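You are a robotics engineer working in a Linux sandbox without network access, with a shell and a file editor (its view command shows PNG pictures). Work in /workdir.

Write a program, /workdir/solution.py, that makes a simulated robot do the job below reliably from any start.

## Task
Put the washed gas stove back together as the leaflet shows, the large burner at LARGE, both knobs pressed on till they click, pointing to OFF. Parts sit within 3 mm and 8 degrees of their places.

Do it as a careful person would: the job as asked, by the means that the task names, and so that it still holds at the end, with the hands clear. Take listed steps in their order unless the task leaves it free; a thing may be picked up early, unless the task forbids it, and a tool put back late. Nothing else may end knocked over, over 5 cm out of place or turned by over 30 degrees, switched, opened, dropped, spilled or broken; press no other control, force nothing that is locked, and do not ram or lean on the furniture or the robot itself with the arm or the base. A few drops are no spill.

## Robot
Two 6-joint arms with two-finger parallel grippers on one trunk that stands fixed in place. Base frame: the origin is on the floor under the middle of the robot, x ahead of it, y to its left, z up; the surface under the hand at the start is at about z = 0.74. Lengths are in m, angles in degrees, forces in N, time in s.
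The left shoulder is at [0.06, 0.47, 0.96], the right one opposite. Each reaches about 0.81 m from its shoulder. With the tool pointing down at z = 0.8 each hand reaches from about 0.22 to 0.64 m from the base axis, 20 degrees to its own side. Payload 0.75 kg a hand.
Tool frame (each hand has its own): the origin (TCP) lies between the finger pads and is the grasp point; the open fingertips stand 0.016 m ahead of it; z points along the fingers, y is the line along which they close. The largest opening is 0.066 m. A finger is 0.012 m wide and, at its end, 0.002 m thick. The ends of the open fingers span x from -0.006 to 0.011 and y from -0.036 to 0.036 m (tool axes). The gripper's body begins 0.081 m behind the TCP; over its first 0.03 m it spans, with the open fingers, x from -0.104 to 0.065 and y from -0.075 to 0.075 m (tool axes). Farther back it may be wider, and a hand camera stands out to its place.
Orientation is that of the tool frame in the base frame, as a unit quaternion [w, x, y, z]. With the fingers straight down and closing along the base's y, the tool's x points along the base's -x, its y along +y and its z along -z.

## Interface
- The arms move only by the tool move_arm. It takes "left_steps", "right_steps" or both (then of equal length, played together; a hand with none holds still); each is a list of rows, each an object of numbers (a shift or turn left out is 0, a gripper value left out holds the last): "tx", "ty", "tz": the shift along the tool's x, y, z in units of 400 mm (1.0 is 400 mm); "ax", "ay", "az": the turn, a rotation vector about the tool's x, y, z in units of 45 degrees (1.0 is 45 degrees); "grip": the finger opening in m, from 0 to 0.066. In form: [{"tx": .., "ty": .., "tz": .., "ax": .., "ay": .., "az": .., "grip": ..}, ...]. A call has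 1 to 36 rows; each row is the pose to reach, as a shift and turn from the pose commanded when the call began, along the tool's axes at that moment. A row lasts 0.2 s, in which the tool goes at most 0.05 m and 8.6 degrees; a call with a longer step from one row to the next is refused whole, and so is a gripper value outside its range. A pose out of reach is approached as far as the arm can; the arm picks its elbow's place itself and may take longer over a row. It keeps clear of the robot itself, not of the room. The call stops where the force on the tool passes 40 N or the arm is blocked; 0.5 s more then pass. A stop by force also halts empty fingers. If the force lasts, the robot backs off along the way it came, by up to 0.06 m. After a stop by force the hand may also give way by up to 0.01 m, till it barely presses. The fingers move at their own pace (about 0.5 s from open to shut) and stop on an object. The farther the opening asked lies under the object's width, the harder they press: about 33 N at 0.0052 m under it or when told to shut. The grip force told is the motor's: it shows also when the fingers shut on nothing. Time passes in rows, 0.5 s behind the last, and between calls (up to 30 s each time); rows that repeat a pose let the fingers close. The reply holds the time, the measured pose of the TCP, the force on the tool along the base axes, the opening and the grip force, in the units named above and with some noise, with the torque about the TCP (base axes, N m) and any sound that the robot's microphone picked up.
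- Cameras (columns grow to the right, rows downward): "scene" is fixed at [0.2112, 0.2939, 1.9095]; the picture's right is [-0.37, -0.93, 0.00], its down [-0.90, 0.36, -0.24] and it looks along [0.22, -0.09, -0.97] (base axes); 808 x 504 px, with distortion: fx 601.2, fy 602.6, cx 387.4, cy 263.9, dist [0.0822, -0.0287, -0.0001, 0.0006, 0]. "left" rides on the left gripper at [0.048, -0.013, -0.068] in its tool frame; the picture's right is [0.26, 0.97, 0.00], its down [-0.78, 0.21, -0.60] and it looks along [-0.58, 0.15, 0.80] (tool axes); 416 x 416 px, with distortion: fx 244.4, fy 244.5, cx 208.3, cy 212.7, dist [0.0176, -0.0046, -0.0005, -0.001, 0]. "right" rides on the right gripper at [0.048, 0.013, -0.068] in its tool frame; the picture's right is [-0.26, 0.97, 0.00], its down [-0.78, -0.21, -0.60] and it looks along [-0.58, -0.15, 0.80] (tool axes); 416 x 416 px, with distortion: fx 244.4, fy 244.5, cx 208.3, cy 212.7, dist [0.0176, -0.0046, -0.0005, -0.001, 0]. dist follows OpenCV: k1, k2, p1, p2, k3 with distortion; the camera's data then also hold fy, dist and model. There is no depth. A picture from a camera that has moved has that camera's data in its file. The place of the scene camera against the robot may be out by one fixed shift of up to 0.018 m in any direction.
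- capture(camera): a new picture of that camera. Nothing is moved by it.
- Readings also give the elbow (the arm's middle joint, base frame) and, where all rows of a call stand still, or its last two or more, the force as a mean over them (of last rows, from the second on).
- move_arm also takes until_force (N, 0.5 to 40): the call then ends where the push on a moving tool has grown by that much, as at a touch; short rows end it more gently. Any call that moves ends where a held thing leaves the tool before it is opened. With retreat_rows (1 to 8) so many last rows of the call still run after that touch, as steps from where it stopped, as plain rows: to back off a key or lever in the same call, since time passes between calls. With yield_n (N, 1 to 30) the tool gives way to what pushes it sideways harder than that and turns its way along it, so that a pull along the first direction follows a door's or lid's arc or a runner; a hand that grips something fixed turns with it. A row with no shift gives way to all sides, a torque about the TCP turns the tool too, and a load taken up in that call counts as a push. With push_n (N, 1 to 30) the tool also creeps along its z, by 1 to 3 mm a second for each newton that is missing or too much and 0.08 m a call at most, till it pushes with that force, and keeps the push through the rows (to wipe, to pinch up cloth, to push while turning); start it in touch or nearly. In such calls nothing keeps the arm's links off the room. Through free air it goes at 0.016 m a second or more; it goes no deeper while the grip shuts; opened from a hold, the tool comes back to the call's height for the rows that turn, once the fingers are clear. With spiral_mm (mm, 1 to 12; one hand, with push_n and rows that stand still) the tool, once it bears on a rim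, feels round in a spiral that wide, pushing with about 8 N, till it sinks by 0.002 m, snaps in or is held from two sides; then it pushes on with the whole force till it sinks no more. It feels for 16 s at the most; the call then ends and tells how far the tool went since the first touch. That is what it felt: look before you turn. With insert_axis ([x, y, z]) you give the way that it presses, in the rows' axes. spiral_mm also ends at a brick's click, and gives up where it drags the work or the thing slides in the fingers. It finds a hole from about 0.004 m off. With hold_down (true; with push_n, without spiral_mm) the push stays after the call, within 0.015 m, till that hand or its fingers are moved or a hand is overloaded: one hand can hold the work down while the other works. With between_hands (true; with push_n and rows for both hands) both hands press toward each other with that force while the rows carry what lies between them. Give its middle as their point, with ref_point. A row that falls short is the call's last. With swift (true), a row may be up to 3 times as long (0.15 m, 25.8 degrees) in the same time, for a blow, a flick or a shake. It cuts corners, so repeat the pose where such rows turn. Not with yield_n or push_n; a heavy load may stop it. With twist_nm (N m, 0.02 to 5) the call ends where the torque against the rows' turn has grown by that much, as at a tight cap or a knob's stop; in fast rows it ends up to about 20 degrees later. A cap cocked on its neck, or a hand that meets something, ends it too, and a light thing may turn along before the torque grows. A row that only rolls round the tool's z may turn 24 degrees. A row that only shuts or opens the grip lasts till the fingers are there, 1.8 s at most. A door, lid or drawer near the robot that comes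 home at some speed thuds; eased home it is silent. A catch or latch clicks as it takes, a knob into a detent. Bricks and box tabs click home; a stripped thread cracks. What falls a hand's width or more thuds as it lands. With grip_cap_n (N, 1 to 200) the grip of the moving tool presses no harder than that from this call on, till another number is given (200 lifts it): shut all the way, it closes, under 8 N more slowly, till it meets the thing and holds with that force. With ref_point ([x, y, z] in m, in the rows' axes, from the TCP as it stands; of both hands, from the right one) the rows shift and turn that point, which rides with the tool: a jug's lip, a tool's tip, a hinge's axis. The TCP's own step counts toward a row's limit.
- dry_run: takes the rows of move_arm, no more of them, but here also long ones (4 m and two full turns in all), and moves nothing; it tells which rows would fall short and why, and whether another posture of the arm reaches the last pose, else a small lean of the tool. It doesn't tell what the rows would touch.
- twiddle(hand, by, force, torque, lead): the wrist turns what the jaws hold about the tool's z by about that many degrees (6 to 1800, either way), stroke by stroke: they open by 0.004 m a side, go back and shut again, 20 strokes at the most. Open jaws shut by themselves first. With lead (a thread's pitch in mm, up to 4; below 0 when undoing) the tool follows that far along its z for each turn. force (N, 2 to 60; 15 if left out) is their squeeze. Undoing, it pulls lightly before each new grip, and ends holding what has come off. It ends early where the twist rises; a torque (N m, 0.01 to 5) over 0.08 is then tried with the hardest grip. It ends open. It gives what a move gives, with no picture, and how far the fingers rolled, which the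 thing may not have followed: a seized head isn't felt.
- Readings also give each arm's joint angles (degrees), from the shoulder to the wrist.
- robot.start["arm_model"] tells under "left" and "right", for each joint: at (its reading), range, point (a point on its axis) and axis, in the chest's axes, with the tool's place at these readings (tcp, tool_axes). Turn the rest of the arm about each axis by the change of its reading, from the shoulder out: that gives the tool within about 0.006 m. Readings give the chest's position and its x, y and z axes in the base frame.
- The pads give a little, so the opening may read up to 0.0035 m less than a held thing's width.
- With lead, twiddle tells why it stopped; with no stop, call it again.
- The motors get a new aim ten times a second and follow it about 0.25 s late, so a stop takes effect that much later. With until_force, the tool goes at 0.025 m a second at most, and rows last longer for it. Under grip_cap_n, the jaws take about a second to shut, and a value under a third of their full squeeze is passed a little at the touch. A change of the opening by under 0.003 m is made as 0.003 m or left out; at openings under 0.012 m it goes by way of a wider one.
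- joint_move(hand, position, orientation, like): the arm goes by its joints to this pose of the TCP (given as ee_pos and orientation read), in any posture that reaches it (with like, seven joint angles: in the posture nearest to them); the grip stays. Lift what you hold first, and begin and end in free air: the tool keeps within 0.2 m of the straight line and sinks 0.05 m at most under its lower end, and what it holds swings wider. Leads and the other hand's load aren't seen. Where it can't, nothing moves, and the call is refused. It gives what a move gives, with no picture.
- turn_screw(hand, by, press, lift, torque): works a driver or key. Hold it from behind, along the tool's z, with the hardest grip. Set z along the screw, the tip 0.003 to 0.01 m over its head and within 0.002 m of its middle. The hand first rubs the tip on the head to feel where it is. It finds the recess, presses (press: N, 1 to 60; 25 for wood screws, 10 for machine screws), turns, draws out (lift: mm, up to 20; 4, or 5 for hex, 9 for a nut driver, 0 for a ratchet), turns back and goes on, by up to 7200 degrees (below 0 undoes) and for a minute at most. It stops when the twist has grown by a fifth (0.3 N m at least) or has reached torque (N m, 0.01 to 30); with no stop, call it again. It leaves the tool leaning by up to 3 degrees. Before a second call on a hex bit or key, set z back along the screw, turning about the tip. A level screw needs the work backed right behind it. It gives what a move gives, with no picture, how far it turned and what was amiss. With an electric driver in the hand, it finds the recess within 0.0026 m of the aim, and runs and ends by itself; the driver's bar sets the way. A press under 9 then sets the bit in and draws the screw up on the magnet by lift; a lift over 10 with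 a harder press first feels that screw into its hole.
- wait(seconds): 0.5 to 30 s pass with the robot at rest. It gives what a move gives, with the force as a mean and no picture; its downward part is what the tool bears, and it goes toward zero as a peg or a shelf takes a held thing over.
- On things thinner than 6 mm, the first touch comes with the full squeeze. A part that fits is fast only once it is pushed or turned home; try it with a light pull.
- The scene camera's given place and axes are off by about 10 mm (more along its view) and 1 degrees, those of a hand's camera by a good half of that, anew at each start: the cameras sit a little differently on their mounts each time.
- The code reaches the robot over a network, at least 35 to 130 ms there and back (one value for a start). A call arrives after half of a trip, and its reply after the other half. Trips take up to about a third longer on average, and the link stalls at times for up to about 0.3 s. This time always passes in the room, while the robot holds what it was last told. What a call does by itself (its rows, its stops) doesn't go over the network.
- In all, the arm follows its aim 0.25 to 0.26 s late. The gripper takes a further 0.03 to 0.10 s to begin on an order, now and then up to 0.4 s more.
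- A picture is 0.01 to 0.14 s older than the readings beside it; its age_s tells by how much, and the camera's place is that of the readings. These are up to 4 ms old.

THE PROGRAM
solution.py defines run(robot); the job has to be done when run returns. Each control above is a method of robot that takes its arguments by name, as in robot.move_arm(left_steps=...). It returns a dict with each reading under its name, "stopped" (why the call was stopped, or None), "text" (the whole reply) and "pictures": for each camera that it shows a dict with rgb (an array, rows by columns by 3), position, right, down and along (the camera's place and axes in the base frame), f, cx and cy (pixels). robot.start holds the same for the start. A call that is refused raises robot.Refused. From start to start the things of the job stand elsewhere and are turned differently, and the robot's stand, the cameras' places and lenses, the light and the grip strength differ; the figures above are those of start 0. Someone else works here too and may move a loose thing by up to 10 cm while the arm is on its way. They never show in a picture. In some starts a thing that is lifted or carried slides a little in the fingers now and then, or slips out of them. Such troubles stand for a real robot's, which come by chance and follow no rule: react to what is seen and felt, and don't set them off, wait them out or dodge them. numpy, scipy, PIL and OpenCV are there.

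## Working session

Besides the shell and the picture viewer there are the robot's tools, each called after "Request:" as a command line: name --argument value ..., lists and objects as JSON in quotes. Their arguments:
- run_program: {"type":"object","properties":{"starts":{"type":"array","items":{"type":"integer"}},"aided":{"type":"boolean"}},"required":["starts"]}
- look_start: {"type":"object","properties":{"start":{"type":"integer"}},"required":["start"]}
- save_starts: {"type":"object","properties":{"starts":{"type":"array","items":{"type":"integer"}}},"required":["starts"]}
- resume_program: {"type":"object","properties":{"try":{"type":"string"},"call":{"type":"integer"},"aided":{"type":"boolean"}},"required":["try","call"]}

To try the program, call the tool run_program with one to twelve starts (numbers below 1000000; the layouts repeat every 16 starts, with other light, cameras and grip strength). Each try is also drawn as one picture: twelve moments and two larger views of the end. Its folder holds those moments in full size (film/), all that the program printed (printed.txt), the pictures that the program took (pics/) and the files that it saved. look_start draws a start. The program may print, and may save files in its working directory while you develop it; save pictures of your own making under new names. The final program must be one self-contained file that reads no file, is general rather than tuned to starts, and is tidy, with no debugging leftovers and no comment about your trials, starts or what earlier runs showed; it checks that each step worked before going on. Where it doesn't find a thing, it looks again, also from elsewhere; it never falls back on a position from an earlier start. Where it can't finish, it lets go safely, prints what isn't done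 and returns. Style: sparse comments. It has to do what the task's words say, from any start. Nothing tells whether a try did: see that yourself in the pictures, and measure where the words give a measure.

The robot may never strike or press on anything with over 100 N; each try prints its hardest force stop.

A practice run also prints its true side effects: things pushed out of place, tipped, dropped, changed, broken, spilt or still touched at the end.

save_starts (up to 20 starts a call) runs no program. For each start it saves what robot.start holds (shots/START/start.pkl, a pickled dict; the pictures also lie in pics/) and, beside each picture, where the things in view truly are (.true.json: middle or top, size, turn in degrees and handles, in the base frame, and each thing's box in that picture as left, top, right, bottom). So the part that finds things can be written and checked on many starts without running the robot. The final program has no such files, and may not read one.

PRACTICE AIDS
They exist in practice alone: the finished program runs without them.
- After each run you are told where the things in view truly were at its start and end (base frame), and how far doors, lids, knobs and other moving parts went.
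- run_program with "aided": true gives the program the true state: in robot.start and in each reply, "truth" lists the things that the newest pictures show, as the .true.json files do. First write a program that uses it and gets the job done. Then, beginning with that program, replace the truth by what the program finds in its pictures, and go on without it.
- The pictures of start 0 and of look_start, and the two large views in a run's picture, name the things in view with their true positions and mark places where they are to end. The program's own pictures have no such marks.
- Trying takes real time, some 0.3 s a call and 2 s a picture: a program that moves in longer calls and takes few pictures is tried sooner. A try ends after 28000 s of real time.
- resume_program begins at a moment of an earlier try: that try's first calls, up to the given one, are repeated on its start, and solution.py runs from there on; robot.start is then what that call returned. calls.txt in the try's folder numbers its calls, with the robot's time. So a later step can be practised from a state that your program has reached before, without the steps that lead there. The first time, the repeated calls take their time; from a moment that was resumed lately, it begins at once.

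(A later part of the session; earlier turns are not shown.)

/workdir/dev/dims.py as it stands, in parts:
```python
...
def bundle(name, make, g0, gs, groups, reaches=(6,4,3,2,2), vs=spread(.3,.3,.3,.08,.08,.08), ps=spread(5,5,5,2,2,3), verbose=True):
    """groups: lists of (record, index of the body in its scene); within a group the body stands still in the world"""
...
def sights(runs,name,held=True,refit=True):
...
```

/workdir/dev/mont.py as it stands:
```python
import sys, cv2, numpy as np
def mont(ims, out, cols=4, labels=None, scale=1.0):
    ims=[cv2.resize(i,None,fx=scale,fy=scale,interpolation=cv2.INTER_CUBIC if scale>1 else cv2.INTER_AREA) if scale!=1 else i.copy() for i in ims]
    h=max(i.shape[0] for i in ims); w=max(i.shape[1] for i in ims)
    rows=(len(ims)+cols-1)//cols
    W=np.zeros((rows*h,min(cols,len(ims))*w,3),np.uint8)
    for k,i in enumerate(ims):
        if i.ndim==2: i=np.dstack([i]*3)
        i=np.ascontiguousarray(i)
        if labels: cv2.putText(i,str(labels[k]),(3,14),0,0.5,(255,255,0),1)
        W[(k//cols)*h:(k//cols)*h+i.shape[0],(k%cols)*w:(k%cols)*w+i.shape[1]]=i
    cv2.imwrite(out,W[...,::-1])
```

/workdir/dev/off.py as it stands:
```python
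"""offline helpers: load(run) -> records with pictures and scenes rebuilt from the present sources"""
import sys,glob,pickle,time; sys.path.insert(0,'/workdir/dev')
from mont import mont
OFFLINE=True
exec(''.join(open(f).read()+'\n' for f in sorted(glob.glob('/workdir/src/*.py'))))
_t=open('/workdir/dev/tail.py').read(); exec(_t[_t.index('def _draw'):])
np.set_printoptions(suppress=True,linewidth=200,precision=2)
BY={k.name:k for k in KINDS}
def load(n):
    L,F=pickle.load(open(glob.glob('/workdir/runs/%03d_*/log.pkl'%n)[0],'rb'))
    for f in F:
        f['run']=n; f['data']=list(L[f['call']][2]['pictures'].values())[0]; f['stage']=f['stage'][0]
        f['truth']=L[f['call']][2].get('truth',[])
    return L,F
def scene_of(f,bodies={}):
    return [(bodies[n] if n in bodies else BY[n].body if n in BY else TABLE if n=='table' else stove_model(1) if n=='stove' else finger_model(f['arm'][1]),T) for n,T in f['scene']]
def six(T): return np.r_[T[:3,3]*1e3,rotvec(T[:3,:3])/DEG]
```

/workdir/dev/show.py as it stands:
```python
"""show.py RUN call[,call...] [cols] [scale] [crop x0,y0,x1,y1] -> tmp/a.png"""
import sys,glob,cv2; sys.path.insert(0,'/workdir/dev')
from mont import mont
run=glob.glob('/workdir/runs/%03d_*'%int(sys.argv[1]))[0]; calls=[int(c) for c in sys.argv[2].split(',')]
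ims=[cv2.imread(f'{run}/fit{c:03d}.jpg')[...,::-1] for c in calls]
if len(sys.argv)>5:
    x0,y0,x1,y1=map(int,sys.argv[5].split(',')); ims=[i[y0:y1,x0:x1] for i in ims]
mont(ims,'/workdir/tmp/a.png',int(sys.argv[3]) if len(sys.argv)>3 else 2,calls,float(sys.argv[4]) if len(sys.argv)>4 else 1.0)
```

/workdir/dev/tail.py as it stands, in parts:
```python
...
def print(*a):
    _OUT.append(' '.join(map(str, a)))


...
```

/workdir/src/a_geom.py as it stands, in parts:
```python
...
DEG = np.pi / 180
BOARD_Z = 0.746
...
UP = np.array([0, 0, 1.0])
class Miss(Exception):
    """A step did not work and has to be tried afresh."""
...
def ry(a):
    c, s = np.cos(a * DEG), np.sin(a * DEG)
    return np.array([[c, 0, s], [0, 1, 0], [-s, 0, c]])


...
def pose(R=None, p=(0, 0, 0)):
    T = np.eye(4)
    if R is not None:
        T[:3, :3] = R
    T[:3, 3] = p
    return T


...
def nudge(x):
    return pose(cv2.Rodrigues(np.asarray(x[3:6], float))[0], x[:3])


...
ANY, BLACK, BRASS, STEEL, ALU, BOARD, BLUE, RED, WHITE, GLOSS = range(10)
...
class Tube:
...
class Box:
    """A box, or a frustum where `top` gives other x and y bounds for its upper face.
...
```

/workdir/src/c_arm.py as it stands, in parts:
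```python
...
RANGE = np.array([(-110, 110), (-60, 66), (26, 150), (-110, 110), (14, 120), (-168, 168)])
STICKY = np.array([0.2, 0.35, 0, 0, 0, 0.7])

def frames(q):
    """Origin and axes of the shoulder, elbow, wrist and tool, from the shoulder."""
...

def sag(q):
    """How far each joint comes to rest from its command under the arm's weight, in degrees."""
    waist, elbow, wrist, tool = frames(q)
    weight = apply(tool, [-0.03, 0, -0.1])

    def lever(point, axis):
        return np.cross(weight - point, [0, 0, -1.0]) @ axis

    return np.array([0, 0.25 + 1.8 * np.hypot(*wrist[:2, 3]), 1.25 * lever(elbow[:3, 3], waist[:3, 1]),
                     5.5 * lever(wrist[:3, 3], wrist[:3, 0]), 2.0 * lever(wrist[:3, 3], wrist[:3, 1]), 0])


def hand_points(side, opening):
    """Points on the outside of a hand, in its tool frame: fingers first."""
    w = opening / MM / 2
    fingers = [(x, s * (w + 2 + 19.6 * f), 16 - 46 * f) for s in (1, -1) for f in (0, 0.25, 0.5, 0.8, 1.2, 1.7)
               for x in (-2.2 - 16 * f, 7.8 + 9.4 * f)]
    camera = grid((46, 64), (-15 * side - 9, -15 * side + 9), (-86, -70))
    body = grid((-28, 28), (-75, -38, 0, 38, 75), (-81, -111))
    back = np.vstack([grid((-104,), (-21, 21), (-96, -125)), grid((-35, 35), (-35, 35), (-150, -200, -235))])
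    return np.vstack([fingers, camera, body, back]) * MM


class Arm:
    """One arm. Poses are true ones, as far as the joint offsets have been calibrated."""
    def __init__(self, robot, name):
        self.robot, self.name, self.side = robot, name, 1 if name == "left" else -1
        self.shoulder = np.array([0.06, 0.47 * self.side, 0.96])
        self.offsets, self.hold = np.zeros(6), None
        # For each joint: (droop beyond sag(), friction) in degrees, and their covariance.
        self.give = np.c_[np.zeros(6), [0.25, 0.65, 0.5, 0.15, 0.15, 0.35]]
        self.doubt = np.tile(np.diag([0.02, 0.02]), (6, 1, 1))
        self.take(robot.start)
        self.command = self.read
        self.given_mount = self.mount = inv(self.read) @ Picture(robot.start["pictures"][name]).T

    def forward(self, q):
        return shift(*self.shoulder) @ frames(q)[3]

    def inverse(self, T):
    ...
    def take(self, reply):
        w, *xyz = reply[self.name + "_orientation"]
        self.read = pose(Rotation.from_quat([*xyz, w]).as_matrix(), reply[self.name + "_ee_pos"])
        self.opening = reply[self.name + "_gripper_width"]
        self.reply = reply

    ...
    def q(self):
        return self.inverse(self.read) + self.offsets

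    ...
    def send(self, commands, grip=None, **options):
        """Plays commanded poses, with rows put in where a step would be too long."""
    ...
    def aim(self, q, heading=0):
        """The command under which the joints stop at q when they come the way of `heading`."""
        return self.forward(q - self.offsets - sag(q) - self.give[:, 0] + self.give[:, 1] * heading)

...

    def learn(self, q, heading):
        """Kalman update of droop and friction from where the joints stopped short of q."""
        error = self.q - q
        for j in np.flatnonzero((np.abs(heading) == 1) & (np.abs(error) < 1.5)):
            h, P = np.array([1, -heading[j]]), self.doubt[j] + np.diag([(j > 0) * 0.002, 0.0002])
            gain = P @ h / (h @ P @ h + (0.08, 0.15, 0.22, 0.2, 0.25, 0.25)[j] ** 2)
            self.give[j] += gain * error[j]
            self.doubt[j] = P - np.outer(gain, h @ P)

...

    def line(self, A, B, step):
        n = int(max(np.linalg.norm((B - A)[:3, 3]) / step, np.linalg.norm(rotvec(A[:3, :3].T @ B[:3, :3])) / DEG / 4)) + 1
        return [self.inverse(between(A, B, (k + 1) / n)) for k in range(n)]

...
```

```bash
cd /workdir; tail -n +147 runs/015_start8/trace.txt | sed -e 's/  */ /g' | cut -c1-175 | grep -v "sight" | awk 'NR<45 || NR%3==0' | head -80; grep -c . runs/015_start8/trace.txt; grep '!!' runs/015_start8/trace.txt | cut -c1-400
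```

```text
the fingers did not get round the small burner cap
336 survey [('small burner cap', 285, 119), ('pan support', 615, -229), ('pan support', 595, 494), ('knob', 311, -24), ('knob', 297, 274)]
336 PICK small burner cap left tilt 30 t=661
359 hold [-0.3 0. 0.1 -0.5 -1.4 0. ] lean 1.4 w 42.6 m 0.87
362 hold [-0.2 -0. -0.2 -0.9 -1.5 0. ] lean 0.5 w 42.6 m 0.84
363 watch [-0. -4. 38.5] lean 0.3 err [-1.2 4.5 4.5] [-0.5 0.5 -0. ] m 0.87/73 0.00/21 0.39/476 0.70/141 0.46/126 F [1.4, -1.7, -0.8] [-0.2 -0. -0.3 -1. -1.5 0. ]
365 watch [-1.8 1. 16.1] lean 1.1 err [-1.2 4.5 4.4] [-0.3 0.6 -0. ] m 0.72/70 0.00/19 0.39/458 0.68/93 0.67/82 F [-0.1, 0.5, -1.4] [-0.3 0. -0.1 -0.7 -1. 0. ]
368 watch [-1. 0.6 9.9] lean 0.3 err [-1.1 4.3 4.4] [-0.1 0.7 -0.1] m 0.68/76 0.04/20 0.39/455 0.59/80 0.75/59 F [-0.9, 1.6, -2.0] [-0.1 -0. -0.3 -0.7 -1.5 0. ]
370 watch [ 1.5 -1.2 0.8] lean 1.2 err [-1.9 4.7 4.2] [ 0.3 0.6 -0.3] m 0.59/77 0.23/19 0.41/433 0.55/82 0.86/49 F [-3.9, 1.7, -0.8] [ 0.1 -0.1 -0.6 -1. -2.1 0. ]
373 CHECK [ 0.8 -0.6 -0.5] lean 0.7 err [-2.1 4.8 4.6] [ 0.5 0.7 -0.1] m 0.63/98 0.90/26 0.40/444 0.82/82 0.90/41 F [0.9, -1.7, -0.3] 
373 PICK pan support left tilt 18 t=722
385 hold [ 1.3 -0.2 0.8 -0. 1.3 0.1] lean 1.5 w 7.6 m 0.81
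387 hold [-0. -0. 0.5 -0.5 -0.1 0.3] lean 1.1 w 7.6 m 0.53
388 watch [-1.4 1.3 40.8] lean 1.2 yaw 0.2 err [-2.3 2.1 4.2] [ 0.4 0.8 -0. ] m 0.52/337 0.74/24 0.37/310 0.32/29 0.46/29 0.39/46 F [-0.7, -0.3, -2.5] [-0. -0. 0.5 -0.4 -0.1 0
390 watch [-2.8 4.1 23.5] lean 2.3 yaw -0.6 err [-2.2 2.2 4.2] [ 0.3 1. -0. ] m 0.62/347 0.76/25 0.32/253 0.56/41 0.62/29 0.45/36 F [-1.8, 1.4, -2.9] [ 1.2 -0.1 0.8 -0.2 1.3 0
393 watch [ 0.8 -0.6 16.3] lean 0.6 yaw -0.2 err [-2.2 2.1 4. ] [0.2 1.1 0. ] m 0.56/350 0.81/23 0.25/250 0.64/48 0.74/32 0.44/32 F [2.0, -0.6, -2.8] [ 1.2 -0.1 0.8 -0.2 1.3 0
395 watch [-0.7 0.4 -1.9] lean 1.1 yaw -0.0 err [-2.1 1.5 2.8] [0.1 1.1 0. ] m 0.66/258 0.85/23 0.18/276 0.51/37 0.77/23 0.52/6 F [-0.2, 0.7, -0.3] [1.3 0. 0.8 0.1 1.9 0.1]
398 CHECK [-1.2 0.3 -1.2] lean 1.0 yaw -0.3 err [-1.6 1.6 2.6] [0.3 1. 0.1] m 0.67/341 0.80/22 0.24/311 0.73/49 0.83/35 0.63/68 F [0.2, 1.3, -0.4] 
398 PICK pan support right tilt 35 t=206
408 hold [ 0.3 0.4 0.4 -0.2 0.8 -0.5] lean 1.2 w 7.6 m 0.69
410 hold [-0.8 0.1 1.2 -0. -0.1 -0.3] lean 0.4 w 7.6 m 0.53
411 watch [-1.2 -0.3 41.7] lean 0.9 yaw 0.1 err [0.4 1.2 3.2] [-0.7 -0.2 0. ] m 0.53/361 0.00/0 0.40/318 0.45/39 0.49/26 0.52/48 F [-0.6, -0.4, -2.6] [-0.8 0.1 1.3 -0. -0. -0.
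413 watch [-1.4 0.6 23.3] lean 0.6 yaw -0.0 err [0.4 1.5 2.9] [-0.6 -0.2 0. ] m 0.50/382 0.00/1 0.34/374 0.41/40 0.52/25 0.39/31 F [-0.1, 0.2, -2.9] [-0.8 0.1 1.2 -0. -0.1 -0.
416 watch [-0.7 0.3 13.8] lean 0.8 yaw 0.2 err [0.4 1.5 2.5] [-0.5 -0.2 0.1] m 0.47/381 0.00/0 0.27/381 0.38/41 0.65/25 0.17/21 F [-1.9, -2.7, -2.6] [-0.9 0. 1.4 0. -0. -0.4]
418 watch [ 1.7 -0.2 -1.7] lean 0.5 yaw 0.3 err [1.5 1.6 1.6] [-0.6 0.2 0.1] m 0.66/262 0.00/0 0.25/418 0.49/42 0.69/25 0.19/18 F [2.5, 1.6, 0.3] [ 0.1 -0.1 0.3 0.5 1.2 0. ]
421 CHECK [ 1.2 -0.8 -0.7] lean 0.3 yaw 0.5 err [2.2 1.5 0.6] [-0.4 0.3 0.1] m 0.74/294 0.10/2 0.25/416 0.39/58 0.72/32 0.14/58 F [-0.9, -2.0, -0.3] 
421 PICK knob left tilt 18 t=776
the fingers did not get round the knob
443 survey [('knob', 311, -24), ('knob', 297, 274)]
443 PICK knob left tilt 18 t=877
the fingers did not get round the knob
463 survey [('knob', 297, 274), ('knob', 311, -24)]
463 PICK knob left tilt 18 t=926
the fingers did not get round the knob
484 survey [('knob', 297, 274), ('knob', 311, -24)]
484 PICK knob left tilt 18 t=977
503 hold [-1.7 0.1 -0.7 -0.2 -0.7 0. ] lean 0.8 w 14.2 m 0.78
505 hold [-1.8 0.1 -0.5 -0.2 -0.8 -0.1] lean 0.2 w 14.2 m 0.78
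506 watch [-0.1 -0.5 47.3] lean 0.5 yaw -0.2 err [-1.6 2.6 1. ] [ 0.3 -0.2 0.2] m 0.78/128 0.55/145 F [0.4, 0.4, 0.7] [-1.8 0.1 -0.5 -0.2 -0.8 -0. ]
508 watch [-1.3 1.4 28.9] lean 0.6 yaw -0.0 err [-1.6 2.5 0.8] [ 0.2 -0.5 0.1] m 0.74/121 0.57/118 F [1.7, 0.1, 0.3] [-1.9 0.1 -0.4 -0.1 -1. -0.1]
510 watch [-1.5 1.5 16.2] lean 0.6 yaw -0.0 err [-1.6 2.6 0.7] [ 0. -1. 0.1] m 0.76/115 0.66/92 F [1.0, 0.0, 1.0] [-1.8 0.1 -0.6 -0.2 -0.7 -0. ]
513 watch [-1.9 0.8 13.8] lean 0.3 yaw 0.2 err [-1.7 2.7 0.8] [-0.1 -1.3 0.1] m 0.77/116 0.65/89 F [3.6, -2.5, 0.4] [-1.6 0.2 -0.8 -0.3 -0.4 0. ]
516 watch [-2.3 1.4 14.4] lean 0.6 yaw 0.2 err [-1.7 2.5 0.9] [-0.2 -1.5 0.1] m 0.75/115 0.66/91 F [2.5, -1.5, 0.5] [-1.7 0.1 -0.7 -0.3 -0.5 0. ]
518 watch [-0.7 -0.2 1.2] lean 0.3 yaw 0.5 err [-1.4 2.7 0.7] [-0.1 -1.6 0.2] m 0.68/129 0.66/61 F [1.8, -1.3, 6.5] [-1.6 0.2 -0.8 -0.4 -0.2 0.1]
519 !! None ['the left tool went since the first touch: [0.0005, -0.0002, -0.0002]']
523 PICK knob left tilt 18 t=1056
539 watch [-1.4 -1.2 50.8] lean 1.1 yaw -0.2 err [3. 1. 0.3] [-0.2 0.3 0.3] m 0.77/107 0.50/151 F [0.3, -0.6, -0.2] [ 0.4 -0. -0.4 0.2 -0.3 -0.1]
546 watch [ 1. -0.8 14. ] lean 6.0 yaw -0.7 err [4. 0.4 0.2] [-0.2 0.5 0.3] m 0.68/89 0.52/97 F [-4.9, 4.7, 13.3] [ 0.6 0. 0. 2.1 7.3 -0.6]
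553 watch [ 1.3 0.4 16. ] lean 0.1 yaw 0.1 err [4.4 0.4 0.4] [-0.2 0.6 0.4] m 0.69/95 0.50/111 F [1.3, -1.5, -1.1] [ 0.8 0. -0.2 1.8 8.1 -0.6]
560 watch [ 2.2 -0.3 16.7] lean 1.1 yaw -0.3 err [4.3 0.7 0.4] [-0.1 0.6 0.5] m 0.72/97 0.49/116 F [1.1, -0.6, 0.5] [ 0.8 0.1 -0.2 1.8 8.2 -0.6]
567 watch [-0.7 0.2 16. ] lean 1.3 yaw 0.2 err [4.4 0.6 0.6] [-0.1 0.5 0.5] m 0.73/94 0.56/105 F [0.4, 0.2, -0.9] [ 0.7 0. -0.1 1.8 8.3 -0.6]
573 watch [-0.6 1.3 16.9] lean 1.8 yaw -0.2 err [4.6 0.5 0.6] [-0. 0.5 0.5] m 0.62/95 0.51/117 F [-0.3, 0.5, -0.5] [ 0.5 -0.1 0.4 2.3 9.9 -0.8]
580 watch [ 0.9 -0.8 17. ] lean 2.2 yaw 0.3 err [4.8 0.7 0.8] [-0.1 0.5 0.5] m 0.62/94 0.49/121 F [-0.5, -0.7, 0.1] [ 0.7 -0. 0.3 2.1 11.3 -0.8]
587 watch [ 3.2 1.1 16.1] lean 1.4 yaw 0.7 err [4.8 0.6 0.9] [-0. 0.4 0.5] m 0.64/91 0.50/129 F [-0.8, 0.5, -0.2] [ 0.9 0. 0.3 2.2 14.5 -0.7]
594 watch [-3. -0.9 17. ] lean 3.5 yaw 0.6 err [5. 0.3 0.8] [-0. 0.4 0.6] m 0.58/89 0.56/115 F [0.6, -2.1, 0.2] [ 0.4 -0.1 0.7 2.3 12. -0.8]
the knob does not go onto its seat
270
519    !! None ['the left tool went since the first touch: [0.0005, -0.0002, -0.0002]']
```

```bash
cd /workdir; python3 - <<'E'
exec(open('dev/off.py').read())
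L,F=load(15)
for i in (517,519,520): 
    print(i,L[i][0],{k:v for k,v in L[i][1].items() if 'steps' not in k}); print('\n'.join(l[:160] for l in L[i][2]['text'].split('\n') if not l.startswith(('right','chest','truth'))))
print([ (t['name'],t['centre'],t['foot_top_z'],t['tilt']) for t in L[-1][2]['truth']])
print([f['call'] for f in F if 480<f['call']<545])
E
python3 dev/show.py 15 95,143,217,510,518,553 3 1.0 100,300,732,832
```

```text
517 move_arm {}
clock: 1034.1
left_ee_pos: [0.4699, 0.2333, 0.834]
left_orientation: [0.007, 0.991, 0.021, -0.134]
left_contact_force: [1.8, -1.3, 6.5]
left_moment: [0.01, 0.04, -0.02]
left_gripper_width: 0.0142
left_grasp_force: 33.0
left_joint angles: [26.7, 41.3, 0.0, 72.1, 7.9, 79.9, -153.2]
left_elbow: [0.2772, 0.3612, 1.1461]
left joints allow a turn about the tool's z of: [20.0, -320.0]
519 move_arm {'push_n': 22, 'spiral_mm': 3, 'insert_axis': [0.27399513119824015, -0.005236488201899291, 0.9617168228075095]}
clock: 1051.2
left_ee_pos: [0.4705, 0.2332, 0.834]
left_orientation: [0.008, 0.991, 0.021, -0.134]
left_contact_force: [-6.4, 2.8, 10.5]
left_mean force: [0.28, -0.3, 8.5]
left_moment: [0.05, 0.1, 0.02]
left_gripper_width: 0.0142
left_grasp_force: 33.5
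left_joint angles: [26.7, 41.4, 0.0, 72.0, 8.1, 79.9, -153.2]
left_elbow: [0.2772, 0.3612, 1.1461]
left joints allow a turn about the tool's z of: [20.0, -320.0]
the left tool went since the first touch: [0.0005, -0.0002, -0.0002]
520 capture {'camera': 'left'}
taken
[('table-top gas stove', [0.566, 0.134, 0.782], [0.746, 0.818], 0), ('drip pan', [0.587, 0.234, 0.807], [0.801, 0.813], 0), ('large burner base', [0.588, 0.234, 0.819], [0.804, 0.833], 0), ('large flame ring', [0.587, 0.234, 0.834], [0.828, 0.841], 0), ('large burner cap', [0.587, 0.234, 0.842], [0.834, 0.85], 0), ('pan support', [0.586, 0.234, 0.831], [0.801, 0.862], 0), ('drip pan', [0.588, 0.034, 0.807], [0.801, 0.813], 0), ('small burner base', [0.588, 0.035, 0.819], [0.804, 0.833], 0), ('small flame ring', [0.587, 0.035, 0.834], [0.828, 0.841], 0), ('small burner cap', [0.587, 0.035, 0.842], [0.834, 0.85], 0), ('pan support', [0.59, 0.035, 0.831], [0.801, 0.862], 0), ('stove knob', [0.472, 0.234, 0.818], [0.805, 0.83], 0), ('stove knob', [0.475, 0.035, 0.833], [0.818, 0.848], 7), ('blue work board', [0.59, 0.134, 0.743], [0.74, 0.746], 0), ('leaflet', [0.814, 0.134, 0.879], [0.746, 1.011], 0)]
[484, 487, 489, 492, 495, 498, 500, 503, 505, 506, 508, 510, 513, 516, 518, 520, 523, 526, 529, 533, 536, 538, 539, 541, 544]
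```

View /workdir/tmp/a.png

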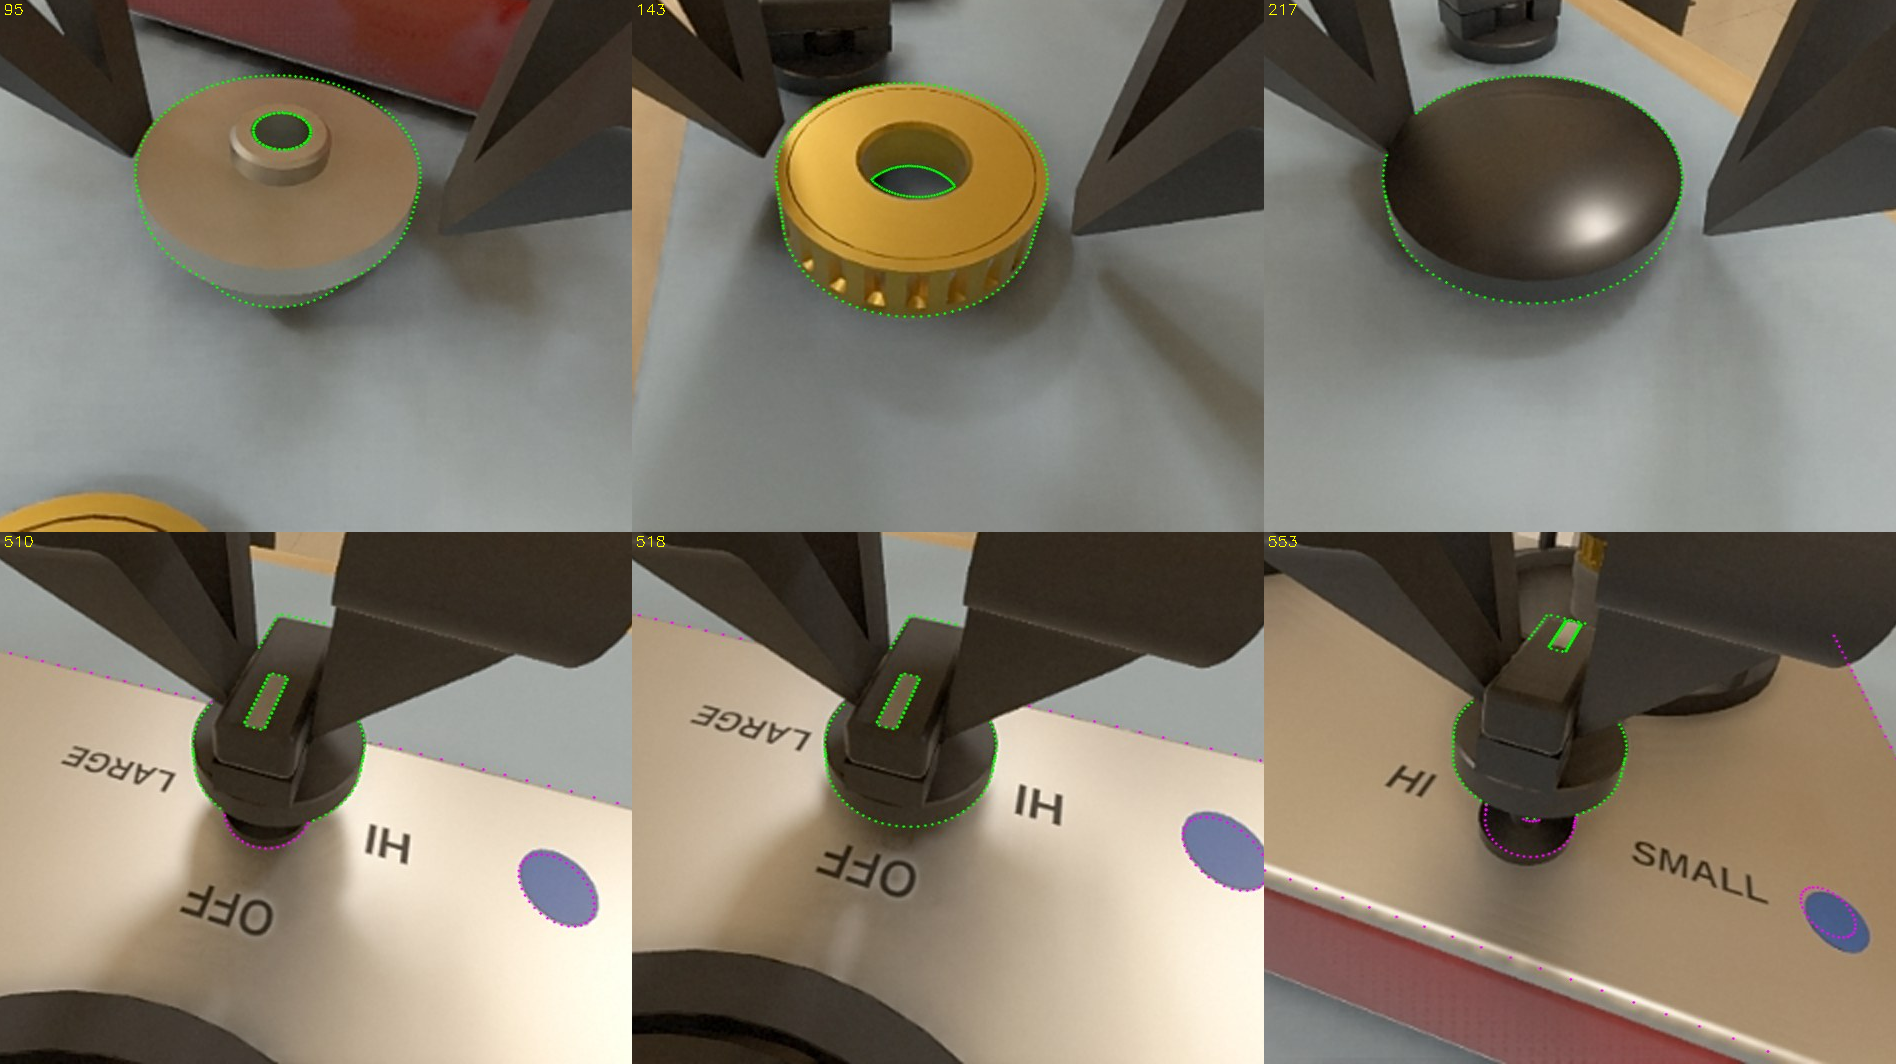

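```bash
cd /workdir; cat > dev/sagfit.py <<'E'
exec(open('/workdir/dev/off.py').read())
def moves(n):
    try: L,F=pickle.load(open(glob.glob('/workdir/runs/%03d_*/log.pkl'%n)[0],'rb'))
    except Exception as e: return []
    class Rb: start=L[0][2]
    A={h:Arm(Rb,h) for h in('left','right')}; out=[]
    for i,(name,kw,r) in enumerate(L):
        if name=='joint_move':
            a=A[kw['hand']]; w,*xyz=kw['orientation']; a.command=pose(Rotation.from_quat([*xyz,w]).as_matrix(),kw['position']); a.take(r)
        if name=='move_arm':
          for h,a in A.items():
            if h+'_steps' not in kw: continue
            Ts=[a.command@nudge(np.r_[np.array([s['tx'],s['ty'],s['tz']])*.4,np.array([s['ax'],s['ay'],s['az']])*45*DEG]) for s in kw[h+'_steps']]
            q0=a.inverse(a.read); a.take(r); a.command=Ts[-1]
            if r['stopped'] or 'out of reach' in r['text'] or len(kw)>1: a.command=a.read; continue
            if len(Ts)<4: continue
            out.append(dict(run=n,call=i,arm=h,q0=q0,q=a.inverse(a.read),lead=a.inverse(Ts[-2]),relax=a.inverse(Ts[-1]),F=np.r_[r[h+'_contact_force'],r[h+'_moment']],w=r[h+'_gripper_width'],g=r[h+'_grasp_force'],n=len(Ts)))
    return out
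def axes(q):
    waist,elbow,wrist,tool=frames(q); a4=(wrist[:3,:3])[:,1]
    return [(np.zeros(3),UP),(np.zeros(3),waist[:3,1]),(elbow[:3,3],waist[:3,1]),(wrist[:3,3],wrist[:3,0]),(wrist[:3,3],a4),(wrist[:3,3],(wrist[:3,:3]@ry(q[4]))[:,0])],elbow[:3,3],wrist[:3,3],tool
def torque(q,F):
    ax,_,_,tool=axes(q)
    return np.array([(np.cross(tool[:3,3]-p,F[:3])+F[3:])@a for p,a in ax])
E
cat > tmp/t5.py <<'E'
exec(open('dev/sagfit.py').read())
M=moves(15); print(len(M))
free=[m for m in M if np.linalg.norm(m['F'][:3])<5.5]
for arm in('left','right'):
  S=[m for m in free if m['arm']==arm]
  for j in range(6):
    X=[];y=[];old=[]
    for m in S:
        ax,el,wr,tool=axes(m['q']); p,a=ax[j]; lev=lambda P:np.cross(P-p,-UP)@a
        h=np.sign(m['lead'][j]-m['relax'][j]) if abs(m['lead'][j]-m['relax'][j])>.003 else 0
        dq=m['q'][j]-m['q0'][j]
        if j in(3,4): h=np.sign(dq)*(abs(dq)>.5)
        elif dq*h<.25: continue
        d=lambda v:np.cross(v,-UP)@a
        X.append([1,-h,lev(el) if j==1 else 0,lev(wr),d(tool[:3,2]),d(tool[:3,0])]); y.append(m['q'][j]-m['lead'][j]); old.append(sag(m['q'])[j])
    X,y,old=map(np.array,(X,y,old)); c=np.linalg.lstsq(X,y,rcond=1e-6)[0]; c0=np.linalg.lstsq(X[:,:2],y-old,rcond=None)[0]
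    print(arm,j,len(y),c,'rms %.2f'%np.std(y-X@c),'old',c0,'%.2f'%np.std(y-old-X[:,:2]@c0))
# stiffness from force readings
for j in range(6):
    x=np.array([m['q'][j]-m['relax'][j]-sag(m['q'])[j] for m in M]); t=np.array([torque(m['q'],m['F'])[j] for m in M])
    c=np.polyfit(t,x,1); print(j,'deg/Nm',c,'corr %.2f'%np.corrcoef(x,t)[0,1],'range',t.min().round(2),t.max().round(2))
E
python3 tmp/t5.py
```

```text
326
left 0 45 [0.03 0.42 0.   0.   0.   0.  ] rms 0.13 old [0.03 0.42] 0.13
left 1 141 [0.19 0.76 3.87 0.76 0.1  0.05] rms 0.18 old [0.21 0.69] 0.31
left 2 128 [ 0.33  0.32 -0.   -0.4  -0.06 -0.26] rms 0.22 old [-0.03  0.33] 0.24
left 3 281 [ 0.16  0.   -0.    0.   -0.13  0.05] rms 0.31 old [ 0.11 -0.08] 0.38
left 4 281 [-0.03  0.1   0.    0.    0.1  -0.02] rms 0.37 old [-0.04  0.11] 0.37
left 5 106 [-0.06  0.23  0.    0.   -0.   -1.04] rms 0.21 old [-0.07  0.23] 0.22
right 0 12 [-0.02  0.34  0.    0.    0.    0.  ] rms 0.07 old [-0.02  0.34] 0.07
right 1 26 [0.14 0.83 2.77 1.09 0.29 0.07] rms 0.18 old [0.18 0.72] 0.27
right 2 25 [ 0.4   0.4   0.    0.29  0.35 -0.01] rms 0.19 old [0.19 0.39] 0.20
right 3 35 [ 0.15 -0.1  -0.    0.   -0.3  -0.5 ] rms 0.22 old [ 0.1  -0.11] 0.24
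right 4 35 [ 0.08  0.08  0.    0.    0.26 -0.01] rms 0.32 old [0.07 0.09] 0.32
right 5 22 [-0.03  0.23  0.    0.    0.   -1.22] rms 0.25 old [-0.08  0.2 ] 0.25
0 deg/Nm [ 0.04 -0.  ] corr 0.08 range -0.85 0.87
1 deg/Nm [0.19 0.12] corr 0.53 range -6.84 2.17
2 deg/Nm [ 0.27 -0.04] corr 0.57 range -2.99 1.92
3 deg/Nm [0.86 0.12] corr 0.24 range -0.26 0.54
4 deg/Nm [ 0.36 -0.03] corr 0.36 range -0.93 1.92
5 deg/Nm [ 0.23 -0.08] corr 0.03 range -0.07 0.12
```

```bash
cd /workdir; cat > tmp/t5.py <<'E'
exec(open('dev/sagfit.py').read())
M=moves(15)
for m in M:
    if 212<m['call']<246 or 486<m['call']<500: print(m['call'],m['n'],'moved',m['q']-m['q0'],'lead',m['lead']-m['relax'],'q-relax',m['q']-m['relax'],'F',m['F'][:3])
print(M[120]['q'])
E
python3 tmp/t5.py | sed 's/  */ /g'
```

```text
214 12 moved [-0.15 7.79 1.55 -2.19 -8.57 3.4 ] lead [-0.35 0.76 0.29 -0.05 -0.1 0.35] q-relax [ 0.1 1.12 0.23 0.16 -0.15 0.08] F [ 0.9 -0.1 -1.2]
216 7 moved [ 0.04 3.73 -0.04 -1.42 -3.31 2.1 ] lead [-0. 0.76 -0.29 -0.05 -0.09 0.35] q-relax [-0.03 1.1 0.23 -0.03 -0.07 0.2 ] F [ 0.2 -0.3 0.2]
218 4 moved [ 0. -0.09 0.12 -0.35 -0.72 0.4 ] lead [-0. 0. -0.29 -0.04 -0.09 0. ] q-relax [-0.04 1.3 0.01 -0.28 -0.32 0.39] F [ 1.1 -1. -1.1]
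219 4 moved [-0.04 -0. 0.06 0.46 0.44 -0.23] lead [ 0. -0. 0.28 0.03 0.08 -0. ] q-relax [-0.04 1.13 0.2 -0.05 -0.1 -0.21] F [-0.1 0.1 -1.3]
221 4 moved [ 0.01 -0.01 -0.03 0.18 -0.15 0.14] lead [ 0. 0.76 -0.27 -0.04 0.08 0. ] q-relax [-0.07 1.06 0.21 0.21 -0.28 0.05] F [ 0.4 -0.9 0.1]
223 4 moved [ 0.02 0.1 -0.05 -0.21 0.27 0.03] lead [ 0. 0.77 -0.28 -0.05 0.1 0. ] q-relax [0. 1.15 0.14 0.05 0.01 0.08] F [ 0.5 -0.7 -1.1]
225 4 moved [-0.06 -0.04 0.04 -0.39 -0.48 -0.06] lead [ 0. -0. -0.27 -0.05 -0.09 0. ] q-relax [-0.08 1.31 -0.02 -0.19 -0.2 -0. ] F [ 1.8 0.2 -1.4]
226 4 moved [ 0.02 -0.1 0.12 0.63 0.27 -0.26] lead [ 0. -0. -0.27 0.04 0.08 0. ] q-relax [ 0.02 1.02 0.31 0.12 -0.23 -0.24] F [-1.6 0.4 -0.1]
227 36 moved [ 41.09 -34.22 -6.15 15.45 31.72 -91.43] lead [-1.57 0.51 0.06 -0.39 -0.31 3.14] q-relax [-0.21 1.02 0.84 -0.08 -0.16 0.5 ] F [-0.1 0.2 -1.5]
228 19 moved [ 24.91 -8.63 -0.38 6.48 5.02 -50.58] lead [ 0.37 -0.76 -0.27 0.03 0.09 -0.34] q-relax [-0.03 0.22 0.59 0.22 0.07 -0.26] F [-0.4 -1.7 -1.2]
230 36 moved [-61.23 24.43 1.82 -15.75 -15.22 123.9 ] lead [ 1.86 -0.74 -0.06 0.48 0.46 -3.76] q-relax [ 0.44 0.26 -0.06 0.21 0.09 -0.45] F [0. 0.8 1.6]
231 12 moved [-4.61 7.31 2.68 -2.69 -8.84 12.32] lead [ 0. 0.66 0.28 -0. -0.09 0.32] q-relax [ 0.05 0.93 0.26 0.04 -0.13 0.17] F [ 0.2 0.3 -0.6]
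233 12 moved [-0.23 7.59 1.72 -2.69 -8.82 3.77] lead [-0.37 0.66 0.28 0. -0.09 0.31] q-relax [ 0. 1. 0.14 -0.2 -0.12 0.19] F [ 1.1 -0.5 -0.1]
235 7 moved [-0.04 3.76 -0.06 -0.84 -3.42 1.73] lead [ 0. 0.66 -0.28 0.02 -0.09 0.3 ] q-relax [-0.09 1. 0.07 0.07 -0.02 0.11] F [-0.9 0.4 0.4]
237 4 moved [ 0.02 -0.06 0.03 0.01 -0.58 0.11] lead [-0. -0. -0.28 0.01 -0.09 0. ] q-relax [-0.1 1.09 -0.08 0.19 -0.31 -0. ] F [ 0.9 -0.8 -0.3]
238 4 moved [ 0.06 0.08 -0.05 -0.09 0.82 0.01] lead [ 0. -0. 0.27 -0.01 0.08 0. ] q-relax [ 0.05 1.02 0.01 -0.16 0.28 0.05] F [-0.5 0.7 -0.2]
240 4 moved [-0.02 -0.05 0.15 -0.04 -0.83 -0. ] lead [-0. 0. -0.27 -0.01 -0.06 -0. ] q-relax [-0.06 1.14 -0.08 0.08 -0.25 0.01] F [ 1.7 -0.6 -1.3]
241 4 moved [ 0.04 -0.02 0.02 0.16 0.4 -0.13] lead [-0. -0. -0.26 0.01 0.05 0. ] q-relax [ 0.04 0.92 0.16 0.01 -0.17 -0.09] F [0.4 0.7 0.1]
243 4 moved [-0.05 -0.01 0.21 -0.1 -0.57 0.01] lead [-0. 0. -0.27 -0.02 -0.05 0. ] q-relax [-0.09 1.14 0.05 0.18 -0.38 -0. ] F [ 1.6 -0.5 -2. ]
245 4 moved [ 0.01 -0.03 0.03 -0.17 0.32 0.12] lead [-0. 0. -0.27 -0.02 0.04 0. ] q-relax [-0.06 1.16 0.11 -0. -0.16 0.21] F [ 1.3 0. -1.6]
488 10 moved [ 0.01 5.32 1.71 -1.8 -7.38 0.16] lead [-0. 0.42 0.28 -0.03 -0.18 0. ] q-relax [-0.07 0.79 0.06 0.1 0.17 0.07] F [ 0.5 -0.3 0.2]
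490 7 moved [-0.06 3.42 -0.04 -0.14 -3.77 -0.06] lead [ 0. 0.42 -0.28 -0.03 -0.19 0. ] q-relax [-0.13 0.69 -0.08 0.39 -0.11 -0.15] F [ 0.7 -0.2 0.5]
491 4 moved [-0.01 0.07 0.27 0.08 0. 0.08] lead [ 0. 0. 0.27 -0.04 -0.06 0. ] q-relax [-0.01 0.82 0.07 0.32 0.02 0.05] F [ 0. 0.6 -1.1]
493 4 moved [ 0. -0.07 0.13 -0.39 -0.46 1.15] lead [ 0. -0. -0.27 -0.04 -0.18 0.2 ] q-relax [-0.1 0.97 -0.22 0.29 0.06 -0.19] F [-0.2 0.4 -0.4]
494 4 moved [ 0. 0.11 -0.13 0.03 0.55 0.05] lead [ 0. -0. -0.09 0.04 0.19 0. ] q-relax [-0. 0.86 -0.1 0.09 0.23 -0. ] F [0.3 0.1 0.1]
496 4 moved [ 0.03 -0.05 0.24 -0.22 -0.77 -0.08] lead [ 0. -0. -0.25 -0.06 -0.17 0. ] q-relax [-0.07 1.02 -0.26 0.17 0.07 -0.15] F [ 0.9 -0.5 -0.3]
497 4 moved [ 0.02 0. -0.01 0.03 0.54 0.07] lead [ 0. 0. -0.24 0.06 0.17 0. ] q-relax [ 0.02 0.75 0.04 -0.03 0.13 0.02] F [-0.6 -0.8 0.9]
499 4 moved [-0.05 -0.06 0.06 -0.04 -0.54 -0.09] lead [-0. 0. -0.24 -0.07 -0.17 0. ] q-relax [-0.1 0.95 -0.16 0.07 -0.03 -0.11] F [ 1. -0.8 -0.7]
[-16.28 22.03 127.13 -22.24 42.43 139.4 ]
```

```bash
cd /workdir; cat > tmp/t5.py <<'E'
exec(open('dev/sagfit.py').read())
M=moves(15)
for m in M:
    if np.linalg.norm(m['F'][:3])>6: print(m['call'],'F',m['F'],'tau',torque(m['q'],m['F']),'dq',m['q']-m['relax']-sag(m['q']))
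for run in (9,10,11,12,13,14,15):
  S=[m for m in moves(run) if np.linalg.norm(m['F'][:3])<5.5]
  for j in (0,1,2,5):
    X=[];y=[]
    for m in S:
        ax,el,wr,tool=axes(m['q']); p,a=ax[j]; lev=lambda P:np.cross(P-p,-UP)@a
        h=np.sign(m['lead'][j]-m['relax'][j]); dq=m['q'][j]-m['q0'][j]
        if dq*h<.6 or m['n']==36: continue
        L=(3.4*lev(el)+.9*lev(wr)) if j==1 else lev(tool[:3,3]) if j==2 else np.cross(tool[:3,0],-UP)@a if j==5 else np.hypot(*wr[:2])
        X.append([1,L,-h,-h*abs(L)]); y.append(m['q'][j]-m['lead'][j])
    if len(y)<30: continue
    X,y=map(np.array,(X,y)); c=np.linalg.lstsq(X,y,rcond=1e-6)[0]
    print(run,j,len(y),c,'rms %.2f'%np.std(y-X@c),'L',X[:,1].min().round(2),X[:,1].max().round(2))
E
python3 tmp/t5.py | sed 's/  */ /g'; head -5 runs/00[1-8]*/calls.txt | head -0; ls runs
```

```text
517 F [ 1.8 -1.3 6.5 0.01 0.04 -0.02] tau [-0.13 -3.31 -2.14 -0.26 -0.08 0.02] dq [-0.09 -0.06 -0.97 -0.2 0.63 -0.04]
545 F [-4.9 4.7 13.3 0.27 0.29 0.02] tau [-0.18 -6.84 -2.29 0.32 1.13 0.06] dq [-0.07 -1.09 -0.68 1.12 0.19 -0.11]
554 F [-1.8 1.1 11. 0.21 0.16 0.03] tau [-0.31 -6.14 -2.99 0.5 0.03 0.06] dq [ 0.04 -1.03 -0.63 1.54 -0.64 -0.31]
561 F [-2.5 2.2 7.8 -0.01 0.09 0.05] tau [-0.13 -4.29 -1.74 0.22 0.24 -0.05] dq [ 0.23 -0.97 -0.76 1.15 -0.56 -0.3 ]
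568 F [-6.3 6.5 9.7 0.08 0.2 -0.07] tau [-0.14 -4.58 -0.59 0.15 1.31 0.09] dq [ 0.16 -1.07 -0.44 1.2 0.2 -0.2 ]
574 F [-3.1 3.3 9.1 0.16 0.19 -0.02] tau [-0. -4.7 -1.62 0.37 0.57 0.08] dq [ 0.2 -0.9 -0.82 1.23 -0.21 -0.32]
581 F [-8.9 8.9 11.1 0.18 0.22 -0.03] tau [-0.25 -4.94 -0.01 0.11 1.92 0.11] dq [ 0.08 -0.92 -0.81 1.1 0.67 -0.03]
588 F [-2.8 2.9 9.4 0.11 0.05 -0.02] tau [-0.05 -5.07 -2.01 0.54 0.38 0.07] dq [-0.09 -0.74 -0.89 1.69 -0.04 -0.11]
595 F [-7.8 6.2 12.4 0.29 0.21 0.02] tau [-0.84 -5.9 -1.11 0.23 1.4 0.12] dq [ 0. -0.75 -0.72 1.23 0.76 -0.33]
11 1 44 [0.33 0.76 0.32 0.42] rms 0.20 L 0.05 1.42
11 2 30 [ 0.38 0.74 0.53 -0.45] rms 0.21 L 0.12 0.36
11 5 44 [ 0.05 -1.49 0.22 0.7 ] rms 0.16 L -0.0 0.08
15 0 42 [-0.24 0.56 0.35 -0.01] rms 0.16 L 0.24 0.59
15 1 145 [0.29 0.93 0.48 0.25] rms 0.16 L 0.04 1.5
15 2 112 [ 0.19 0.77 0.52 -0.37] rms 0.24 L 0.14 0.42
15 5 124 [-0.07 -1.02 0.21 0.06] rms 0.23 L -0.12 0.12
002_start8
003_start0
004_start11
006_start4
007_start0
008_start7
009_start8
010_start8
011_start8
012_start8
013_start8
014_start8
015_start8
```

```bash
cd /workdir; python3 - <<'E'
s=open('src/c_arm.py').read()
i=s.index('def sag(q)'); j=s.index('def hand_points')
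s=s[:i]+'''def strains(q, heading):
    """For each joint, the terms by which it stops off its command: fixed, weight, friction, and local."""
    waist, elbow, wrist, tool = frames(q)
    pitch = waist[:3, 1]
    levers = [(0 * UP, UP), (3.4 * elbow[:3, 3] + 0.9 * wrist[:3, 3], pitch), ((tool - elbow)[:3, 3], pitch),
              (tool[:3, 2], wrist[:3, 0]), (tool[:3, 2], wrist[:3, 1]), (tool[:3, 0], tool[:3, 2])]
    load = np.array([np.cross(UP, lever) @ axis for lever, axis in levers])
    return np.c_[np.ones(6), load, -heading * (1 + 0.55 * np.abs(load) * (np.arange(6) == 1)), np.ones(6)]


'''+s[j:]
s=s.replace('''        # For each joint: (droop beyond sag(), friction) in degrees, and their covariance.
        self.give = np.c_[np.zeros(6), [0.25, 0.65, 0.5, 0.15, 0.15, 0.35]]
        self.doubt = np.tile(np.diag([0.02, 0.02]), (6, 1, 1))
''','''        # The weights of strains() in degrees, learnt on the way, and their covariance.
        self.give = np.array([(0, 0, 0.3, 0), (0.29, 0.9, 0.44, 0), (0.25, 0.77, 0.42, 0),
                              (0.1, -0.1, 0.05, 0), (0, 0.15, 0.1, 0), (-0.05, -1.1, 0.25, 0)])
        self.doubt = np.array([np.diag([0.01, 0.02, f, 0]) for f in (0.015, 0.01, 0.015, 0.005, 0.005, 0.01)])
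''')
s=s.replace("return self.forward(q - self.offsets - sag(q) - self.give[:, 0] + self.give[:, 1] * heading)","return self.forward(q - self.offsets - (strains(q, heading) * self.give).sum(1))")
i=s.index('    def learn'); j=s.index('    def line(')
s=s[:i]+'''    def learn(self, q, heading, run):
        """Kalman update from where the joints stopped short of q, after turning one way by `run`."""
        error, terms = self.q - q, strains(q, heading)
        for j in np.flatnonzero((np.abs(run) >= 1.4 * STICKY) & (np.abs(error) < 1.5)):
            h, P = terms[j], self.doubt[j]
            gain = P @ h / (h @ P @ h + (0.08, 0.13, 0.18, 0.2, 0.22, 0.2)[j] ** 2)
            self.give[j] += gain * error[j]
            self.doubt[j] = P - np.outer(gain, h @ P)

    def follow(self, path, grip=None, touching=False):
        """Runs through joint angles, each joint led by its friction, and relaxes at the end."""
        rows, last, run = [], self.q, np.zeros(6)
        kept = np.exp(-np.abs(path[-1] - last).max() / 40)
        self.give[:, 3] *= kept
        self.doubt[:, 3] *= kept
        self.doubt[:, :, 3] *= kept
        self.doubt[:, 3, 3] += (1 - kept ** 2) * np.array([0.06, 0.12, 0.18, 0.2, 0.2, 0.12]) ** 2 + 0.0005
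        for q in path:
            heading = np.clip((q - last) * len(path) / 0.03, -1, 1)
            run = (run * (run * heading > 0) + q - last) * (np.abs(heading) == 1)
            rows.append(self.aim(q, heading))
            last = q
        if not self.send(rows + [rows[-1]] * 2 + [self.aim(last)], grip):
            raise Miss("the %s arm was stopped" % self.name)
        if not touching:
            self.learn(last, heading, run)

'''+s[j:]
s=s.replace("STICKY = np.array([0.2, 0.35, 0, 0, 0, 0.7])","STICKY = np.array([0.2, 0.35, 0.35, 0, 0, 0.7])")
open('src/c_arm.py','w').write(s)
E
cat > tmp/t5.py <<'E'
exec(open('dev/sagfit.py').read())
M=moves(15)
q=M[120]['q']; ax,el,wr,tool=axes(q)
print(strains(q,np.ones(6))[:,1]); print([np.cross(3.4*el+.9*wr,-UP)@ax[1][1], np.cross(tool[:3,3]-el,-UP)@ax[2][1], np.cross(tool[:3,2],-UP)@ax[3][1],np.cross(tool[:3,2],-UP)@ax[4][1],np.cross(tool[:3,0],-UP)@ax[5][1]])
E
python3 tmp/t5.py
cat > tmp/t2.py <<'E'
exec(open('dev/dims.py').read())
import sys
def base(g):
    r,z0,z1,rs,rn,h,rb=g
    return [Tube(ALU,rs,0,z0),Tube(ALU,r,z0,z1),Tube(ALU,rn,z1,h,rb),Tube(BLACK,rb,h-.2,h-.1)]
def ring(g):
    r,h,b,c=g
    return [Tube(BRASS,r,0,h-c,b),Tube(BRASS,r-c,h-c,h,b+c)]
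def cap(g):
    r,z0,z1,rs=g
    return [Tube(BLACK,r,z0,z1),Tube(BLACK,rs,0,z0)]
def knob(g):
    r,h,l,w,H,a,b,c=g
    return [Tube(BLACK,r,0,h),Box(BLACK,(-l,-w,h),(l,w,H),(20,8,10)),Box(WHITE,(a,-c,H),(b,c,H+.2),(12,3,0))]
def sup(g):
    r,ri,h,w,p0,p1,zp,x0,H=g
    return [Tube(BLACK,r,0,h,ri)]+[Box(BLACK,(p0,-w,h),(p1,w,zp),(0,0,14),a) for a in range(0,360,90)]+[Box(BLACK,(x0,-w,zp),(p1,w,H),(14,3,6),a) for a in range(0,360,90)]
jobs={'large burner base':(base,[28,18,23.7,19.6,9.2,29.4,5.6],[.3,1,1,1,.5,.5,.5]),'small burner base':(base,[21,18,23.7,19.6,9.2,29.4,5.6],[.3,1,1,1,.5,.5,.5]),
'large flame ring':(ring,[26.9,12.9,10.8,.5],[.4,.5,.5,.5]),'small flame ring':(ring,[19.9,12.9,10.8,.5],[.4,.5,.5,.5]),
'large burner cap':(cap,[29,9.5,15.1,9],[.5,1,.1,.5]),'small burner cap':(cap,[22,9.5,15.1,9],[.5,1,.1,.5]),
'knob':(knob,[18.5,5.1,17.5,6.5,24.6,2.7,16.6,1.8],[.3,.5,.5,.5,.5,.5,.5,.3]),'pan support':(sup,[68.1,61,9.2,3.3,61.7,68.2,47,34.5,60.8],[.5]*9)}
for name in list(jobs)[int(sys.argv[1])::2]:
    make,g,gs=jobs[name]
    G=sights((9,15) if 'base' in name or 'ring' in name else (15,),name,True,False)[:8]
    g,V=bundle(name,make,g,gs,G,(4,3,2,2,2))
    print('  z',[round(((v['f']['cam']@v['sc'][0][1])[2,3]-BOARD_Z)*1e3,1) for v in V if v['f']['stage']=='sight'])
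E
(python3 tmp/t2.py 0 > tmp/o0 2>&1 & python3 tmp/t2.py 1 > tmp/o1 2>&1; wait); cat tmp/o0 tmp/o1
```

```text
[ 0.    0.86  0.12  0.13 -0.23  0.  ]
[np.float64(0.8596661404704757), np.float64(0.12220744139989081), np.float64(0.13089708896061042), np.float64(-0.2291308574555888), np.float64(0.0018108899244761024)]
Traceback (most recent call last):
  File "/workdir/tmp/t2.py", line 24, in <module>
    G=sights((9,15) if 'base' in name or 'ring' in name else (15,),name,True,False)[:8]
      ~~~~~~^^^^^^^^^^^^^^^^^^^^^^^^^^^^^^^^^^^^^^^^^^^^^^^^^^^^^^^^^^^^^^^^^^^^^^^
  File "<string>", line 41, in sights
  File "<string>", line 10, in load
IndexError: list index out of range
Traceback (most recent call last):
  File "/workdir/tmp/t2.py", line 24, in <module>
    G=sights((9,15) if 'base' in name or 'ring' in name else (15,),name,True,False)[:8]
      ~~~~~~^^^^^^^^^^^^^^^^^^^^^^^^^^^^^^^^^^^^^^^^^^^^^^^^^^^^^^^^^^^^^^^^^^^^^^^
  File "<string>", line 41, in sights
  File "<string>", line 10, in load
IndexError: list index out of range
```

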